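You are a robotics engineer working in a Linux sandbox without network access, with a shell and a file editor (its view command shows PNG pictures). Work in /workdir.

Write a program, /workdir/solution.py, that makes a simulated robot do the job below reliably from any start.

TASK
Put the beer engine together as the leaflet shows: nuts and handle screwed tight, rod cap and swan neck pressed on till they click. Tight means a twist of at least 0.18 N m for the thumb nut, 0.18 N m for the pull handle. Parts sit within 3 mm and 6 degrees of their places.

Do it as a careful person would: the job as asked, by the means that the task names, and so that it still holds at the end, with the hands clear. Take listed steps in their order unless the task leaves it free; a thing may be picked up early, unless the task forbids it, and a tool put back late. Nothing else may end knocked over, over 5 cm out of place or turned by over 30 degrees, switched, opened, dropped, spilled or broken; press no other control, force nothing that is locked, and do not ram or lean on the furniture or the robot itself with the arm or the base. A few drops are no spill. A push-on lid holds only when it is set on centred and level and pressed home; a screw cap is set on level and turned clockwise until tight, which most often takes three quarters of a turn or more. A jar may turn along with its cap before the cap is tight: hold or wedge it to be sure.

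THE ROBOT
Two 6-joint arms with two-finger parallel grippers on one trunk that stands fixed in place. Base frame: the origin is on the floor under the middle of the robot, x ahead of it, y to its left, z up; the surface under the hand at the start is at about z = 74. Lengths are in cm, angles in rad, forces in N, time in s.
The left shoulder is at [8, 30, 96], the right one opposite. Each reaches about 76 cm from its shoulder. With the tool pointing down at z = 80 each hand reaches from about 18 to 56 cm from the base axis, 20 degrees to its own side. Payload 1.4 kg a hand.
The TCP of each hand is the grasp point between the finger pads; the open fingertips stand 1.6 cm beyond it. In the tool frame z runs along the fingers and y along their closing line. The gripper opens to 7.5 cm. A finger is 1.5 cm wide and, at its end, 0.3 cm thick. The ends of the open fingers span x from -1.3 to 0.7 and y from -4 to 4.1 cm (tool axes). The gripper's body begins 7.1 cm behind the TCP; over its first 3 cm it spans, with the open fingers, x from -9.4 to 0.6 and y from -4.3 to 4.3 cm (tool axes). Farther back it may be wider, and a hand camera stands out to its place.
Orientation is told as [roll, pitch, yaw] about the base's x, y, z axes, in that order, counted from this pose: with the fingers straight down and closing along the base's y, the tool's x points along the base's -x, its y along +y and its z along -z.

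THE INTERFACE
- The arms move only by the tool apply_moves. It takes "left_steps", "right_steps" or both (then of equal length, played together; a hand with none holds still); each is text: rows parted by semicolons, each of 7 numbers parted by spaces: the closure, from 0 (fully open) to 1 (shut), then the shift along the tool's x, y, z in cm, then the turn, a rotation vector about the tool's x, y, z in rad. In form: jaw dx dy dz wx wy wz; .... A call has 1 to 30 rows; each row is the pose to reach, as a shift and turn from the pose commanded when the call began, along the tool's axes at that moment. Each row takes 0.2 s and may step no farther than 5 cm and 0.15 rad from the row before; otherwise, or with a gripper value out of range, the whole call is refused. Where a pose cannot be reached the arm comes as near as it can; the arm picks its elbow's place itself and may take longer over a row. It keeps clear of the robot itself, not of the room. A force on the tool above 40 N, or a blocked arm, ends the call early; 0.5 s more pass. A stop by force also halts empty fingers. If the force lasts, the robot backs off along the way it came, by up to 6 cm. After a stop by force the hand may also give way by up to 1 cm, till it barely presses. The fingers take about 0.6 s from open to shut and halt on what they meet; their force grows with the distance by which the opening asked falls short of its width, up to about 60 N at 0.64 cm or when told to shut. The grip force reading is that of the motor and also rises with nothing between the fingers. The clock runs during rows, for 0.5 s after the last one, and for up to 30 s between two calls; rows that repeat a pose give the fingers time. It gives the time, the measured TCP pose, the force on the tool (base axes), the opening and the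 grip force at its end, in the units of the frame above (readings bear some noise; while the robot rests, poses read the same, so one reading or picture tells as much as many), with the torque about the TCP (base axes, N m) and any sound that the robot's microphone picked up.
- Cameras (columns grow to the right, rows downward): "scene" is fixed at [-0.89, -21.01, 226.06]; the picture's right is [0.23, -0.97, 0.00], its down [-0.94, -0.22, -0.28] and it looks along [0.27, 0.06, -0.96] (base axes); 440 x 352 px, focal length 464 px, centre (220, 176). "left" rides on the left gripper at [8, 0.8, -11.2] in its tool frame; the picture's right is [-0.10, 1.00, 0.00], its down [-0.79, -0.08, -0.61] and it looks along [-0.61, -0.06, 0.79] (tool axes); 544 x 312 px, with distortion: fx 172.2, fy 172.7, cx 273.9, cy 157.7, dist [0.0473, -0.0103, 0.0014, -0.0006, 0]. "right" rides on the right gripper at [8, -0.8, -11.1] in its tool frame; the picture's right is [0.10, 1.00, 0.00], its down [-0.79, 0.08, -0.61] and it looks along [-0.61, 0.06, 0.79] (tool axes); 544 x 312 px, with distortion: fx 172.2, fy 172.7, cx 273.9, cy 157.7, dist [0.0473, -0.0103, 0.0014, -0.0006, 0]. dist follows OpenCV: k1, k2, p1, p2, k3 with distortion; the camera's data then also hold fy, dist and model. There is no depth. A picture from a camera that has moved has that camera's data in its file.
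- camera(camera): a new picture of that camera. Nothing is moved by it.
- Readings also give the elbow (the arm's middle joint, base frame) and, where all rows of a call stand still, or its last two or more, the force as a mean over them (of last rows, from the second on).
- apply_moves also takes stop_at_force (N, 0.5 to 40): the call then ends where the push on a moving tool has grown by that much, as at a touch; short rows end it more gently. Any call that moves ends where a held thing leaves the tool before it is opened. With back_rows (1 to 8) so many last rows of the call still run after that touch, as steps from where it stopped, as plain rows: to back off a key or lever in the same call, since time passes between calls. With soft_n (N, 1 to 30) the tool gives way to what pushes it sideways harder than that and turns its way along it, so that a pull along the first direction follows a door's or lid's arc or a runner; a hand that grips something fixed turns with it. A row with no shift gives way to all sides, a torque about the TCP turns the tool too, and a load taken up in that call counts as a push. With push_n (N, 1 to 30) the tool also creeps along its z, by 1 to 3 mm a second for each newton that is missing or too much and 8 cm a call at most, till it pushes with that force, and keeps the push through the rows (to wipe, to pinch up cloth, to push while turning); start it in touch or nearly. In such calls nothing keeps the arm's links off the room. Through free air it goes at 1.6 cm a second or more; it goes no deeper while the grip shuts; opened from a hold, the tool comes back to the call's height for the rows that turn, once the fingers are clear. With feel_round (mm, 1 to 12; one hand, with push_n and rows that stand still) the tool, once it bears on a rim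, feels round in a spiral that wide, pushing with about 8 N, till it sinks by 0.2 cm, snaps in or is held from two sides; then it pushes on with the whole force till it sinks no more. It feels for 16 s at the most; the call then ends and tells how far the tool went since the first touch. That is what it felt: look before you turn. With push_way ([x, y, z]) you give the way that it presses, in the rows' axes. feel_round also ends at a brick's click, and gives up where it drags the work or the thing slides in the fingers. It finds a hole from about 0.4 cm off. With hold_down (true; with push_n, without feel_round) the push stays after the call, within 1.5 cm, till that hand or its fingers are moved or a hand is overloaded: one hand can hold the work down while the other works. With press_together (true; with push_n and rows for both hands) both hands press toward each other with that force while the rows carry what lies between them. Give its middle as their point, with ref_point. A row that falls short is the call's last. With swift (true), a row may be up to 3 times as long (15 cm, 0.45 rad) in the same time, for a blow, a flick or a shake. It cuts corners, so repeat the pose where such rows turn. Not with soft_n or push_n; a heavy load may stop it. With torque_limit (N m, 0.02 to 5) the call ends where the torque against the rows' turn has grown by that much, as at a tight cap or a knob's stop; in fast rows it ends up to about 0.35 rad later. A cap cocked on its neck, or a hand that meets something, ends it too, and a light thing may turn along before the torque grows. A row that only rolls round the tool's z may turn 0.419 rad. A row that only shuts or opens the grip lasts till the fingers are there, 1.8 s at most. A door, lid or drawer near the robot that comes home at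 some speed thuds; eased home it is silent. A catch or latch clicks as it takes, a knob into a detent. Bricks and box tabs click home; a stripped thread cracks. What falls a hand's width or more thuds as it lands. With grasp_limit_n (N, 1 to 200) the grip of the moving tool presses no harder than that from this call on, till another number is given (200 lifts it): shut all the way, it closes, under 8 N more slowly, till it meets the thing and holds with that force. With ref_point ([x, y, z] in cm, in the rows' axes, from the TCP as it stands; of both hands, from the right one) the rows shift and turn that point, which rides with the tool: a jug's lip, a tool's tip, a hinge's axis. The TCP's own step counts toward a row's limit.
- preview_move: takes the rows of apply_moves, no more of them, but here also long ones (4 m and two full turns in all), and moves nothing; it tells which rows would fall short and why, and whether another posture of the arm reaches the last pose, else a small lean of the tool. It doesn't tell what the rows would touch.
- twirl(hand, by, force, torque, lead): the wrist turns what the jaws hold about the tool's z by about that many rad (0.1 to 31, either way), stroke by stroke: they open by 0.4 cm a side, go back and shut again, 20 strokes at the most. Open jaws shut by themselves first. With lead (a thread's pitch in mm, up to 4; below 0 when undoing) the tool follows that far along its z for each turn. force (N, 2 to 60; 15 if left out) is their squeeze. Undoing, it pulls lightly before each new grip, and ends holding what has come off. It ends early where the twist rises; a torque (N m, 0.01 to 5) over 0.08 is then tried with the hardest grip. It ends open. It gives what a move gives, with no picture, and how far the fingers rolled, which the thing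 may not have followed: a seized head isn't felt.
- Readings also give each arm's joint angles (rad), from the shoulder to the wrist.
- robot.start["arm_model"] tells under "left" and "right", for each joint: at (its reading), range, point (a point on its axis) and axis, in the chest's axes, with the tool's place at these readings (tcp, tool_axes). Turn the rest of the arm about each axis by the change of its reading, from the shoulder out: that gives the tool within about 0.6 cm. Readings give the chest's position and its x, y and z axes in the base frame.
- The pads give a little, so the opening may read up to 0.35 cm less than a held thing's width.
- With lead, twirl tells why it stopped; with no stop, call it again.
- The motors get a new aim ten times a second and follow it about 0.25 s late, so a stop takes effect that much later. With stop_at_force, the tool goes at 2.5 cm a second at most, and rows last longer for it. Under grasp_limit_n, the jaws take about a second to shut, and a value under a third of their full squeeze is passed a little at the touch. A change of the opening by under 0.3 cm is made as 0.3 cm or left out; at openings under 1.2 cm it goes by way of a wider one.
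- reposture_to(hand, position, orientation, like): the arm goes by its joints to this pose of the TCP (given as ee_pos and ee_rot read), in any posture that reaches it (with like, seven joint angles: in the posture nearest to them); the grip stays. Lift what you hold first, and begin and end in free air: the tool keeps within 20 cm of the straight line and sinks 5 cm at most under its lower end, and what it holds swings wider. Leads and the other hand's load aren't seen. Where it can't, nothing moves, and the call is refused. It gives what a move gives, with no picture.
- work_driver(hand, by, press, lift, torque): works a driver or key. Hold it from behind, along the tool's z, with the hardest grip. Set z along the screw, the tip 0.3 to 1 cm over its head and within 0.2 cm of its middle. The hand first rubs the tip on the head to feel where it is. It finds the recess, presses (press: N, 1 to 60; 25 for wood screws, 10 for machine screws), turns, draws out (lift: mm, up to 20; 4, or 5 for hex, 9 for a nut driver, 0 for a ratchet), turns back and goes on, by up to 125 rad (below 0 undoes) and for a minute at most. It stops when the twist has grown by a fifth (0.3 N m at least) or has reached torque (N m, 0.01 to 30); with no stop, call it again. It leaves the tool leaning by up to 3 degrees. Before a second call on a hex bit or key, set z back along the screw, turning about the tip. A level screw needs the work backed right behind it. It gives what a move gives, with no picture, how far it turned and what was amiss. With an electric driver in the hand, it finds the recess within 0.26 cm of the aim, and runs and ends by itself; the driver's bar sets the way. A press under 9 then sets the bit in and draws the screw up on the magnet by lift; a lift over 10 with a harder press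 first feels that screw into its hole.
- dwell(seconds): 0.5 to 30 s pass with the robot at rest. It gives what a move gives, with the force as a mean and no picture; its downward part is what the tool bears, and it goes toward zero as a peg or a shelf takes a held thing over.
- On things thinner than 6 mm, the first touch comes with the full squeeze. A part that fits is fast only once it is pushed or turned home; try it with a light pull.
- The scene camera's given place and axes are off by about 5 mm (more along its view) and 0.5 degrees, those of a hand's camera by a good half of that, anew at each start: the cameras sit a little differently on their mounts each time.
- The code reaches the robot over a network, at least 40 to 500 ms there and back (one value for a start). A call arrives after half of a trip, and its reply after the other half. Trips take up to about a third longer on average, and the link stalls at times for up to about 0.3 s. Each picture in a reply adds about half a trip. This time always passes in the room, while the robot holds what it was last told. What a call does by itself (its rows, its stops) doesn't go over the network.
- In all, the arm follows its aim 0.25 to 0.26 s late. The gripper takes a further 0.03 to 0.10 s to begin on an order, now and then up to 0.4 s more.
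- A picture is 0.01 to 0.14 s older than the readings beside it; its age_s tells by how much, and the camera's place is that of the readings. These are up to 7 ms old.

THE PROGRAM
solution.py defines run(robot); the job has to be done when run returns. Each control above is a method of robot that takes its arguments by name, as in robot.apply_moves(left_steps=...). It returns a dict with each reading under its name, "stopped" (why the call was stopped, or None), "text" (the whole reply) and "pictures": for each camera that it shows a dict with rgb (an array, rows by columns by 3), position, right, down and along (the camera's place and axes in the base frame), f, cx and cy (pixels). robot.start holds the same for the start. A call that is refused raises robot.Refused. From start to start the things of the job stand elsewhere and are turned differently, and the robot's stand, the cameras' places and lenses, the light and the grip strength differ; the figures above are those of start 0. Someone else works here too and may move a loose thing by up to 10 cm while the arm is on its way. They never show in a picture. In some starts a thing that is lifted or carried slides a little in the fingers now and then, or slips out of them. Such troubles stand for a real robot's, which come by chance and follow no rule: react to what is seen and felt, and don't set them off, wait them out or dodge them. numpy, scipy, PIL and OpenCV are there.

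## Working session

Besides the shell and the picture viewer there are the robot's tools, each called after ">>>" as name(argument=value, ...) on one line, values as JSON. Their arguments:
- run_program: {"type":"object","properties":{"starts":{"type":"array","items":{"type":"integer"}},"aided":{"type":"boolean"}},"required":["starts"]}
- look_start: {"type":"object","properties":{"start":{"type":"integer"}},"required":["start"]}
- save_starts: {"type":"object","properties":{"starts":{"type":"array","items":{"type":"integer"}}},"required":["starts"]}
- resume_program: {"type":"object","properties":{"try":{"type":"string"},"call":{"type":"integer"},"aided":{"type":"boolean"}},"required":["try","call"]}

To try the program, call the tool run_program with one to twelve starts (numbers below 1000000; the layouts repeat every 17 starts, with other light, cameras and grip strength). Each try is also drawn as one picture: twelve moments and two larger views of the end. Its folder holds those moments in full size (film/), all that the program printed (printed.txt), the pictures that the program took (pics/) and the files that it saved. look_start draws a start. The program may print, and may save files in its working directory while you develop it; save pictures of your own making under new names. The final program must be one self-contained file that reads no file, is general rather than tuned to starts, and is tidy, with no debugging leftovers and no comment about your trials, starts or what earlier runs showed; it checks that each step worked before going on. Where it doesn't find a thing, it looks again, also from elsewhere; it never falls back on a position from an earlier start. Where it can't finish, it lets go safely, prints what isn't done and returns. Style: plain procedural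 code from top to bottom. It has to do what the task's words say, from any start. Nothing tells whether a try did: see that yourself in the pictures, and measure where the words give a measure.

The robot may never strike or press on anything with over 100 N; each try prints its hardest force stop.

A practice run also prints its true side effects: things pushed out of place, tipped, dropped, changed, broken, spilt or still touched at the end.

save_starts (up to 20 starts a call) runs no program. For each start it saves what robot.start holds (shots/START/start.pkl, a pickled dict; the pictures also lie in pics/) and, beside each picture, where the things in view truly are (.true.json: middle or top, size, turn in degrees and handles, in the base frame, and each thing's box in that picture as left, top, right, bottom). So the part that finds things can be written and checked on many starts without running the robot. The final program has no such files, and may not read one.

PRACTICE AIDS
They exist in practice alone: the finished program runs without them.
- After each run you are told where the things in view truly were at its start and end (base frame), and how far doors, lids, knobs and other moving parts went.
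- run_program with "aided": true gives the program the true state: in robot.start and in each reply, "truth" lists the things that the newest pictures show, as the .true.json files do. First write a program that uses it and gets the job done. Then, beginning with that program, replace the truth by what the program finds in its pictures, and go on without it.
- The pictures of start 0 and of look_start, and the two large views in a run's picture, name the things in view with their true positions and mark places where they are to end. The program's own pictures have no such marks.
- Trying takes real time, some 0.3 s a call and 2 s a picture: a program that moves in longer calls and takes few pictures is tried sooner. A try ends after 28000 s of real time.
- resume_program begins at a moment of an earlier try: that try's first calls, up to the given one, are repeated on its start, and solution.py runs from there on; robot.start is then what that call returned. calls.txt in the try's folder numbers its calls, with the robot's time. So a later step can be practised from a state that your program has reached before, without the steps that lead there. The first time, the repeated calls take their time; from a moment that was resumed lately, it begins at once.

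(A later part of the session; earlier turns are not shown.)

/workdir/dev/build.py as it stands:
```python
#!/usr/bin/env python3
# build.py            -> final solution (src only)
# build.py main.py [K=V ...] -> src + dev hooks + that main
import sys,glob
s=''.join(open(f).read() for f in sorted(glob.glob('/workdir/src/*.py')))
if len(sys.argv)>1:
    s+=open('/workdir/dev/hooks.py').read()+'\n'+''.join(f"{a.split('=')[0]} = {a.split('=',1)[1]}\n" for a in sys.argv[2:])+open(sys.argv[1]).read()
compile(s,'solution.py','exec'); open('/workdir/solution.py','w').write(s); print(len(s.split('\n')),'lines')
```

```bash
cd /workdir && cat dev/m_yaw.py dev/m_run.py > tmp/m_both.py; python3 dev/build.py tmp/m_both.py RESUME=None LAST=14; rm -rf tmp/src_054; cp -r src tmp/src_054; wc -l solution.py src/*.py; cat dev/m_yaw.py; cat dev/m_run.py
```

```text
2753 lines
  2752 solution.py
    90 src/00_head.py
   159 src/10_shapes.py
    37 src/20_arm.py
   174 src/30_vision.py
   175 src/40_models.py
   114 src/50_hand.py
   180 src/60_robot.py
   391 src/70_plan.py
   153 src/72_find.py
    84 src/75_calibrate.py
   174 src/78_survey.py
   218 src/80_handle.py
   143 src/85_seat.py
   220 src/86_finish.py
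    42 src/88_steps.py
   137 src/90_main.py
  5243 total
_insert0 = insert
def insert(part, step, move):
    gap = _insert0(part, step, move)
    if part.name == 'swan neck' and int(os.getcwd().split('start')[-1]) % 2 and not hasattr(DEV, 'forced'):
        DEV.forced = 1; a = 6 * DEG * (1 if int(os.getcwd().split('start')[-1]) % 4 == 1 else -1)
        note('FORCED', a / DEG); DEV.place = move.place; move.place = move.place @ spin(EZ, a)
        glide(move.arm, hold_at(move.arm, target(step, move, gap)))
    return gap
_aim = aim_spout
def aim2(part):
    if hasattr(DEV, 'place'): part.move.place = DEV.place; del DEV.place
    _aim(part)
STEPS[12].fasten = aim2
# dev main: RESUME=None or checkpoint glob
import builtins, resource, sys
def print(*a, **k):
    if 'file' in k: return builtins.print(*a, **k)
    if sys.exc_info()[0] not in (None, Trouble): note(traceback.format_exc())
    note('PRINT', *a); builtins.print(DEV.n, *[str(x)[:70] for x in a])
def rss(): return resource.getrusage(0).ru_maxrss // 1000, round(time.process_time())
def found_line(th):
    ts = DEV.truth.get(th.name) or [t for k, v in DEV.truth.items() if th.name in k for t in v]
    c = centre_of(th)[:3, 3] if th.kind else th.T[:3, 3]; e = ''
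    if ts and th.name != 'leaflet':
        t = min(ts, key=lambda t: length((t['centre'] - c)[:2])); e = f"err {(c - t['centre']).round(1)} true tilt {t['tilt']} yaw {t['yaw']}"
    return f"{th.name} {c.round(1)} tilt {np.degrees(np.arccos(np.clip(th.T[2,2],-1,1))):.0f} yaw {np.degrees(heading(th.T)):.0f} merit {getattr(th,'merit',0):.2f} sure {th.sure} {e}"
_find_things = find_things
def find_things(views):
    keep('survey', views=views); _find_things(views)
    for th in world.things: note('FOUND', found_line(th))
def _rank(r, views, part, poses):
    note('rank', len(views), found_line(part), np.array([f.merit for f in r]))
    if len(views) < 5:
        for v in views:
            f = fit([(v, cover(v, part))], part.shape, part.T, centre_of(part), (.4, .4, .2, 0, 0, .05), 5, True); note('   own', (f.T - part.T)[:3, 3], round(f.score, 2), v.picture.get('age_s'))
        keep('v close ' + part.name, views=views, part=part); snap('close ' + part.name, views, centre_of(part)[:3, 3], max(3, .7 * part.kind.span.max()), [part])
    elif len(views) < 16: keep('resurvey', views=views, part=part)
wrap_fn('rank', _rank)
wrap_fn('find_at_seat', lambda r, part, step: note('ATSEAT', part.name, eng(r.T), f'score {r.score:.2f} merit {r.merit:.2f}', truth_of(part)))
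wrap_fn('find_again', lambda r, part, step: note('AGAIN', found_line(part), 'placed', part.placed))
wrap_fn('find_large', lambda r, views, name, body: note('LARGE', name, f'{r.score:.2f}', r.T[:3, 3], round(np.degrees(heading(r.T)))))
_recover = recover
def recover(part, step):
    keep('trouble', k=[s is step for s in STEPS].index(True), part=part); _recover(part, step)
_insert = insert
def insert(part, step, move):
    k = [s is step for s in STEPS].index(True)
    keep(f'brought {k}', k=k, part=part); gap = _insert(part, step, move); note('SEATED', part.name, round(gap, 2), eng(part.T)); return gap
def run(robot):
    try:
        first = 0
        if robot.start['t'] > 0:
            d = thaw(glob.glob('/workdir/runs/' + RESUME.replace('@', os.getcwd().split('_')[-1]))[0], robot); first = d.get('k', 13)
            if 'part' in d:
                part, step = d['part'], STEPS[first]; part.sure = 'trouble' not in RESUME
                carry_out(step, part); first += 1
        else:
            keep_truth(robot.start); begin(robot)
            note('calibrated', len(world.sightings), 'engine', world.engine[:3, 3], np.degrees(heading(world.engine)), [(np.degrees(a.offsets), a.base[:3, 3]) for a in world.arms])
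        for k in range(first, LAST + 1):
            keep(f'before {k}', k=k); note('STEP', k, STEPS[k].name, rss())
            carry_out(STEPS[k], next(t for t in world.things if t.name == STEPS[k].name and not t.placed))
        print('done')
    except Trouble as e:
        print('STOP', e)
    except Exception:
        note(traceback.format_exc()); builtins.print(traceback.format_exc().strip().split("\n")[-1][:150]); return
    clear_hands()
```

```bash
cd /workdir && cat src/86_finish.py src/88_steps.py src/90_main.py
```

```text
# ---------------------------------------------------------------- making parts fast

PITCH, STROKE_LOSS, LOOSE, TIGHT = 0.1, 6 * DEG, 0.12, 0.3


def release(part, step, move):
    """Eases the push on a seated part, all but a little on a tight one, and lets go of it."""
    glide(move.arm, hold_at(move.arm, target(step, move, gap_of(step, move, part.T) - 0.3 * step.tight)))
    let_go(move.arm, move, step.wider)


def hook(part, step, move):
    """Draws the ring's low side against the boss, lowers its high side past the boss's rim and lets it fall."""
    arm, drawn = move.arm, pose(-0.28 * unit(move.place[:3, 2] * (1, 1, 0))) @ move.place
    level = pose(drawn[:3, 3] - 0.3 * EZ, upright_to(drawn[:3, 2]).T @ drawn[:3, :3])
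    tools = hold_at(arm, between(drawn, level, np.linspace(0, 0.85, 6)))
    free = np.cumprod(ease(arm, shift(z=0.6) @ tools, move.width + step.wider, obstacles()) > 0)
    send(arm, np.concatenate([straight(now(arm), tools[0], 0.1), tools[:free.sum()]]))
    let_go(arm, move, step.wider)


def tamp(part):
    """Strokes the ring's high side down with the shut fingers, best laid across its wall, for as long as it sits askew."""
    arm, seat = part.move.arm, world.engine @ part.seat
    aside, swing, tilt = (a.ravel() * DEG for a in np.meshgrid(range(-40, 41, 10), range(0, 360, 15), range(10, 70, 5)))
    for out in (2.82, 2.72, 2.9):
        part.T = seat
        off, part.T = inverse(seat) @ check_seat(part).T, seat
        if off[2, 3] < 0.3 and off[2, 2] > np.cos(6 * DEG) or length(off[:2, 3]) > 0.8:
            return
        tips = pose(np.outer(0.3 * np.maximum(np.sin(swing), 0), EY)) @ pose([[(0, out, 3.4)], [(0, out, 2.7)], [(0, out + 0.1, 1)]])
        strokes = (seat @ spin(EZ, np.arctan2(off[0, 2], -off[1, 2]) + aside) @ tips
                   @ spin(EZ, swing) @ spin(EY, -tilt) @ pose(axes=DOWN) @ shift(-0.47, 0, -1.55))
        score = np.min([ease(arm, shift(z=0.1) @ tools, 0, obstacles(part), 0.35) for tools in strokes], 0)
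        if score.max() <= 0:
            break
        above, near, down = strokes[:, np.argmax(score * np.cos(aside) * (1.3 + np.sin(swing)))]
        set_jaws(arm, 0)
        travel(arm, above)
        arm.way_back = 2.5 * EZ
        find_hand(arm, CAMERA_PLAY, part)
        glide(arm, near, 0.3)
        learn_lag(arm, near, 0.7)
        send(arm, between(near, down, np.linspace(0, 1, 12)), np.outer(np.maximum(np.linspace(-2, 3, 12), 0), -EZ))
        back_off(arm)
    part.doubts += 1


def press(part, step, move):
    """Presses the held part on, straight and ever harder, until it clicks. The wrist may give out at the hardest pushes."""
    arm, way, across = move.arm, -way_out(step), np.zeros(3)
    goal = hold_at(arm, target(step, move, gap_of(step, move, part.T) - 0.2))
    for force in range(11, 39, 3):
        if not world.clicked:
            with suppress(Trouble):
                send(arm, [goal] * 2, force * way + across)
                across += 0.5 * (arm.force - (arm.force @ way) * way)
    if not world.clicked:
        raise Trouble(f"the {part.name} does not click")
    seen_gap(part, step, move)
    release(part, step, move)


def hand_at(move, angle):
    """The tool round a threaded part, after one or many clockwise turns."""
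    return turned(move.place @ shift(z=0.15) @ move.G, move.place, angle)


def turning_arc(part, move):
    """The turns between which the open hand keeps clear."""
    turns = np.arange(-10, 76, 2.5) * DEG
    free = ease(move.arm, hand_at(move, turns), move.width + 0.7, obstacles(part))
    blocked = free < min(0.45, 0.8 * free[4])
    turns = turns[~blocked & (np.cumsum(blocked) == np.cumsum(blocked)[4])]
    return turns[0], max(turns[-1], turns[0] + 12 * DEG)


def start_thread(part, step, move):
    """Sets the held part on its thread, gives it a first turn and opens the hand round it."""
    arm = move.arm
    advance(step, move, gap_of(step, move) - 0.5, 8)
    tool = hold_at(arm, target(step, move, seen_gap(part, step, move)))
    move.place, move.held, arm.load, arm.way_back = target(step, move, 0), arm.width, None, move.back
    send(arm, turned(tool, move.place, np.arange(0, turning_arc(part, move)[1], 4 * DEG)))
    set_jaws(arm, move.width + 0.6)


def wind(part, move, way):
    """Turns a part by about this way down its thread, in light strokes; ends open."""
    sense, angle = np.sign(way), abs(way) / PITCH * 2 * np.pi
    start, end = turning_arc(part, move)[::int(sense)]
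    count = int(angle / (abs(end - start) - STROKE_LOSS)) + 1
    forth = np.linspace(start, start + sense * (angle / count + STROKE_LOSS), int(abs(end - start) / 0.14) + 2)
    stroke = np.r_[forth[-2::-1], start - 0.01 * sense, forth[1:], forth[-1] + 0.01 * sense]
    wide, shut = 1 - (move.width + 0.6) / OPEN, 1 - (move.held - 0.17) / OPEN
    jaws, each = np.r_[[wide] * (len(forth) - 1), [shut] * len(forth), wide], max(30 // len(stroke), 1)
    glide(move.arm, hand_at(move, forth[-1]))
    for done in range(0, count, each):
        repeats = min(each, count - done)
        send(move.arm, hand_at(move, np.tile(stroke, repeats)), jaws=np.tile(jaws, repeats), grasp_limit_n=200)
        learn_lag(move.arm, hand_at(move, stroke[-1]), 0.3)
    part.T = shift(z=-way) @ part.T


def thread_gap(part, move):
    """How far a part on its thread still is from its seat."""
    found = check_seat(part)
    off = inverse(move.place) @ found.T
    if found.score < 0.08 or length(off[:2, 3]) > 0.6 or off[2, 2] < np.cos(9 * DEG):
        raise Trouble(f"the {part.name} is not on its thread")
    part.T = move.place @ shift(z=off[2, 3])
    return off[2, 3]


def run_down(part, move):
    """Turns a part down its thread until it is nearly seated."""
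    gap = thread_gap(part, move)
    for _ in range(int(gap / 0.15) + 3):
        way = min(gap - LOOSE, 0.2)
        if way > 0.025:
            wind(part, move, way)
            gap = (gap - way + thread_gap(part, move)) / 2
    if gap > LOOSE + 0.2:
        part.doubts += 1
        raise Trouble(f"the {part.name} does not run down its thread")


def tighten(part, move, torque):
    """Turns a part with the hardest grip until it stands up to the torque right at the start of a stroke."""
    arm, (start, end) = move.arm, turning_arc(part, move)
    for _ in range(int(25 / (end - start)) + 3):
        glide(arm, hand_at(move, start))
        settle(arm, hand_at(move, start), 0.1, 1)
        set_jaws(arm, 0, grasp_limit_n=200)
        if arm.width < move.held - 0.5:
            raise Trouble(f"the hand missed the {part.name}")
        before = now(arm)
        tight = (send(arm, hand_at(move, start + np.arange(1, 6) * 1.2 * DEG), torque_limit=torque)["stopped"]
                 or send(arm, hand_at(move, np.arange(start + 7 * DEG, end, 2 * DEG)[:30]), torque_limit=0.8 * torque)["stopped"]
                 and abs(miss(before, now(arm))[5]) < 10 * DEG)
        set_jaws(arm, move.width + 0.6)
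        if tight:
            return
    raise Trouble(f"the {part.name} does not get tight")


def leave(move):
    """Takes the open hand off a threaded part."""
    glide(move.arm, hand_at(move, 0))
    back_off(move.arm)
    resync(move.arm)


def reach_for(part, move):
    """Brings the open hand back round a threaded part, and the other hand to where it sees it."""
    arm, tool = move.arm, hand_at(move, 0)
    arm.stand = arm.base
    travel(arm, pose(move.back) @ tool, min(move.width + 0.8, OPEN))
    post_watcher(other(arm), part, part.T[None], [*hand_at(move, np.linspace(*turning_arc(part, move), 4)), now(arm)])
    arm.way_back = move.back
    for share, play in ((0.4, None), (0, CAMERA_PLAY)):
        find_hand(arm, play, part)
        glide(arm, pose(share * move.back) @ tool, 0.7)
        learn_lag(arm, pose(share * move.back) @ tool, 0.7)


def screw(part, torque=0):
    """Runs a part down its thread, and tightens it if a torque is given; ends with the hand round it."""
    if part.move.arm.way_back is None:
        reach_for(part, part.move)
    run_down(part, part.move)
    if torque:
        tighten(part, part.move, torque)


def screw_loosely(part):
    """Runs the first nut down to just above the head, which it would lever up if it bore on it alone."""
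    screw(part)
    head = named("cylinder head")
    dip, head.T = -(inverse(world.engine) @ check_seat(head).T)[2, 1], world.engine @ head.seat
    if dip > 1.5 * DEG:
        wind(part, part.move, -0.8 * dip - 0.05)
    leave(part.move)


def screw_pair(part):
    """Makes the second nut snug, then tightens the first and the second in turn."""
    first = next(thing for thing in world.things if thing.name == part.name and thing is not part)
    for nut, torque in ((part, 0.4 * TIGHT), (first, TIGHT), (part, TIGHT)):
        screw(nut, torque)
        leave(nut.move)


def screw_tight(part):
    screw(part, TIGHT)
    leave(part.move)


def spout_angle(part):
    """How far the swan neck is turned on its seat, by pictures from several sides."""
    part.T = seat = world.engine @ part.seat
    part.T = fit(seat_sights(close_views(part), part), part.shape, seat, seat, (0.06, 0.06, 0.1, 0.008, 0.008, 0.08), 8, True).T
    return heading(inverse(seat) @ part.T)


def aim_spout(part):
    """Turns the swan neck on its seat until the spout stands over the middle of the drip catcher."""
    move = part.move
    for _ in range(4):
        angle = spout_angle(part)
        if abs(angle) < 2.7 * DEG:
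            return
        reach_for(part, move)
        set_jaws(move.arm, 0, grasp_limit_n=part.kind.squeeze)
        send(move.arm, hand_at(move, np.linspace(0, angle + np.sign(angle) * DEG, 8)), torque_limit=0.6)
        let_go(move.arm, move, 0.8)
    part.doubts += 2
    raise Trouble(f"the {part.name} points past the drip catcher")


# ---------------------------------------------------------------- the leaflet's steps

def new_step(name, seat, entries, home=0.25, finish=release, fasten=None, wider=0.7, on=None, mate=None, guided=-9,
             leans=np.eye(4)[None], tight=False):
    """A step puts a part on its seat, a pose in the engine frame, coming in along the seat's z.

    Entries are the distances from the seat at which it has to find a hole or a peg, and it is home when
    it is that near. Where it goes onto another part, the mate is the point of that part which it meets,
    and which guides it down to the given distance. A tight part may need a firm push all the way.
    """
    return SimpleNamespace(name=name, seat=seat, entries=entries, home=home, finish=finish, fasten=fasten, wider=wider,
                           on=on, mate=mate, guided=guided, leans=leans, tight=tight, pressed=finish is press,
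                           sweep=16 if finish is start_thread else 1)


def hinged(*degrees):
    """Leans about a part's near edge."""
    return shift(y=-2.8) @ spin(EX, np.array(degrees) * DEG) @ shift(y=2.8)


STEPS = [
    new_step("sealing ring", shift(z=2.07), [0.45], 0.3, hook, tamp, wider=0.9,
             leans=ROUND[::4] @ shift(0, -0.2, 1.45) @ spin(EX, 7 * DEG)),
    new_step("inlet poppet", shift(z=2.5), [1.02], wider=0.6),
    new_step("pump cylinder", shift(z=2.57), [0.95], wider=0.8),
    new_step("piston", shift(z=3.78), [6.3], 0.35, wider=0.8, on="pump cylinder", mate=(0, 0, 7.5), tight=True),
    new_step("cylinder head", shift(z=9.76), [6.0, 2.49], wider=0.8),
    new_step("thumb nut", shift(0, STUD, 11.31), [1.3], 0.95, start_thread, screw_loosely),
    new_step("thumb nut", shift(0, -STUD, 11.31), [1.3], 0.95, start_thread, screw_pair),
    new_step("gland bush", shift(z=10.32), [5.48, 3.18, 0.98], on="piston", mate=(0, 0, 11), guided=1.8, tight=True),
    new_step("rocker arm", shift(POST, 0, 13.56), [2.35], 0.3),
    new_step("rod cap", shift(z=14.62), [1.2], 0.8, press, on="piston", mate=(0, 0, 11.9)),
    new_step("pivot pin", shift(POST, 2.39, 14.74) @ SIDEWAYS, [4.45], tight=True),
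    new_step("drip catcher", shift(TRAY, 0, 2.07), [0.62], leans=hinged(0, 5, 10, 15, 20)),
    new_step("swan neck", shift(OUTLET, 0, 10.76), [1.57], 0.3, press, aim_spout, wider=0.8,
             on="cylinder head", mate=(OUTLET, 0, 2.5)),
    new_step("pump clip", shift(POST, 0, 15.91), [2.78, 1.14], 0.35, on="rocker arm", mate=(0, 0, 3.5),
             leans=np.concatenate([hinged(0, 3) @ spin(EZ, yaw * DEG) for yaw in (-3, 0, 3)])),
    new_step("pull handle", shift(POST, 0, 17.12), [1.57], 1.0, start_thread, screw_tight, on="rocker arm", mate=(0, 0, 5)),
]


# ---------------------------------------------------------------- the job

def fetch(part, step):
    """Takes a part in a grip that can bring it to its seat, putting it down and gripping it anew where needed."""
    for _ in range(4):
        calibrate()
        move = plan_move(part, step)
        part.failures.append(move)
        take(part, move)
        part.failures.pop()
        if move.final:
            return
        put_down(part, move)
    raise Trouble(f"no grip brings the {part.name} to its place")


def is_home(step, found):
    """Whether a fit shows a part on its seat. The ring may lean round the boss, as the cylinder pushes it down."""
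    off = inverse(world.engine @ step.seat) @ found.T
    leaning = step.fasten is tamp and length(off[:2, 3]) < 0.25 and off[2, 3] < 1.15
    askew = length(untwist(off @ KINDS[step.name].spins)[:, 3:]).min()
    deep = -0.38 < off[2, 3] < (step.home + 0.03 if step.tight else 0.38)
    return found.score > 0.1 and (leaning or deep and length(off[:2, 3]) < 0.5 and askew < 9 * DEG)


def find_at_seat(part, step):
    """The best fit, in pictures from near by, of a part that is on its seat or stuck on its way there."""
    part.T = world.engine @ step.seat
    views = [view for view, _ in seat_sights(close_views(part), part)]
    read_colours(views, part)
    places = pose(np.outer(np.arange(0, step.entries[0] + 0.8, 0.6), way_out(step))) @ part.T
    straight_on, askew = (examine(views, part, places, (0.12, 0.12, 0.2, lean, lean, 0.04))[0] for lean in (0.02, 0.12))
    return askew if askew.score > straight_on.score + 0.06 else straight_on


def find_again(part, step):
    """Looks for a part that no hand holds: at its seat if it was last near there, and then all over the table."""
    calibrate()
    last, seat, part.placed = part.T, world.engine @ step.seat, False
    found = find_at_seat(part, step) if length((last - seat)[:3, 3]) < step.entries[0] + 3 else SimpleNamespace(merit=0)
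    if found.merit < 0.25:
        views = survey(table_views)
        learn_from(views)
        read_colours(views)
        find_moved(views, part)
        read_colours(views, part)
        look_closer(part, rank(views, part, [*guesses(views, part)] + [last] * (not found.merit)))
        if part.sure and part.merit > 1.3 * found.merit:
            if length((part.T - last)[:3, 3]) > 1.5:
                part.failures, part.lift, part.doubts = [], 2.5 * EZ, 0
            return
    if found.merit < 0.1:
        part.T = last
        raise Trouble(f"the {part.name} is not in sight")
    off = inverse(seat) @ found.T
    caught = length(off[:2, 3]) < 0.6 and off[2, 3] < 1.2 and (off[2, 2] > np.cos(9 * DEG) or step.fasten is tamp)
    part.placed = (caught and part.doubts < 2 if step.fasten else is_home(step, found)) and world.clicked >= step.pressed
    part.T, part.sure, part.lift, part.lean = found.T, True, (step.entries[0] + 1.5 - off[2, 3]) * way_out(step), 0.04


def recover(part, step):
    """After a mishap, draws the hands back. A part that sits well in the hand gets a second try; any other is looked for."""
    for arm in world.arms:
        if arm.load and world.clicked:
            let_go(arm, part.move, step.wider)
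        free_hand(arm)
    if any(arm.load for arm in world.arms):
        part.failures.append(part.move)
        if sum(move is part.move for move in part.failures) > part.sure:
            lay_aside(part, part.move)
            look_closer(part, [SimpleNamespace(T=part.T, merit=1)])
    else:
        for arm in world.arms:
            park(arm)
        find_again(part, step)


def carry_out(step, part):
    """Does one step of the leaflet and checks it, with several attempts."""
    part.seat, step.support, world.clicked = step.seat, named(step.on), False
    for attempt in range(9):
        try:
            if attempt or not part.sure:
                recover(part, step)
            if not part.placed:
                if not any(arm.load for arm in world.arms):
                    fetch(part, step)
                bring(part, step, part.move)
                insert(part, step, part.move)
                step.finish(part, step, part.move)
                part.placed, part.T = True, part.T if step.fasten else world.engine @ step.seat
            if step.fasten:
                step.fasten(part)
            if not is_home(step, check_seat(part)):
                raise Trouble(f"the {part.name} is not on its seat")
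            part.T = world.engine @ step.seat
            return
        except MISHAPS as trouble:
            print(f"{step.name}: {trouble}")
    raise Trouble(f"the {step.name} could not be fitted")


def clear_hands():
    """Puts down whatever is still held and takes both arms away."""
    for action in (free_hand, lambda arm: arm.load and lay_aside(arm.load, arm.load.move), park):
        for arm in world.arms:
            try:
                action(arm)
            except MISHAPS as trouble:
                print(f"clearing the hands: {trouble}")


def begin(robot):
    """Sets up the arms' records and surveys the table, again from elsewhere if something is not found."""
    world.robot, world.chance = robot, np.random.default_rng(0)
    world.arms = [new_arm(side, robot.start) for side in ("left", "right")]
    for _ in range(3):
        try:
            return get_bearings()
        except MISHAPS as trouble:
            print(f"survey: {trouble}")
    raise Trouble("the things were not found")


def run(robot):
    steps = list(STEPS)
    try:
        begin(robot)
        while steps:
            carry_out(steps[0], next(thing for thing in world.things if thing.name == steps[0].name and not thing.placed))
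            steps.pop(0)
        print("The beer engine is put together.")
    except Trouble as trouble:
        print(f"Stopped, as {trouble}. Not fitted: {', '.join(step.name for step in steps)}.")
    clear_hands()
```

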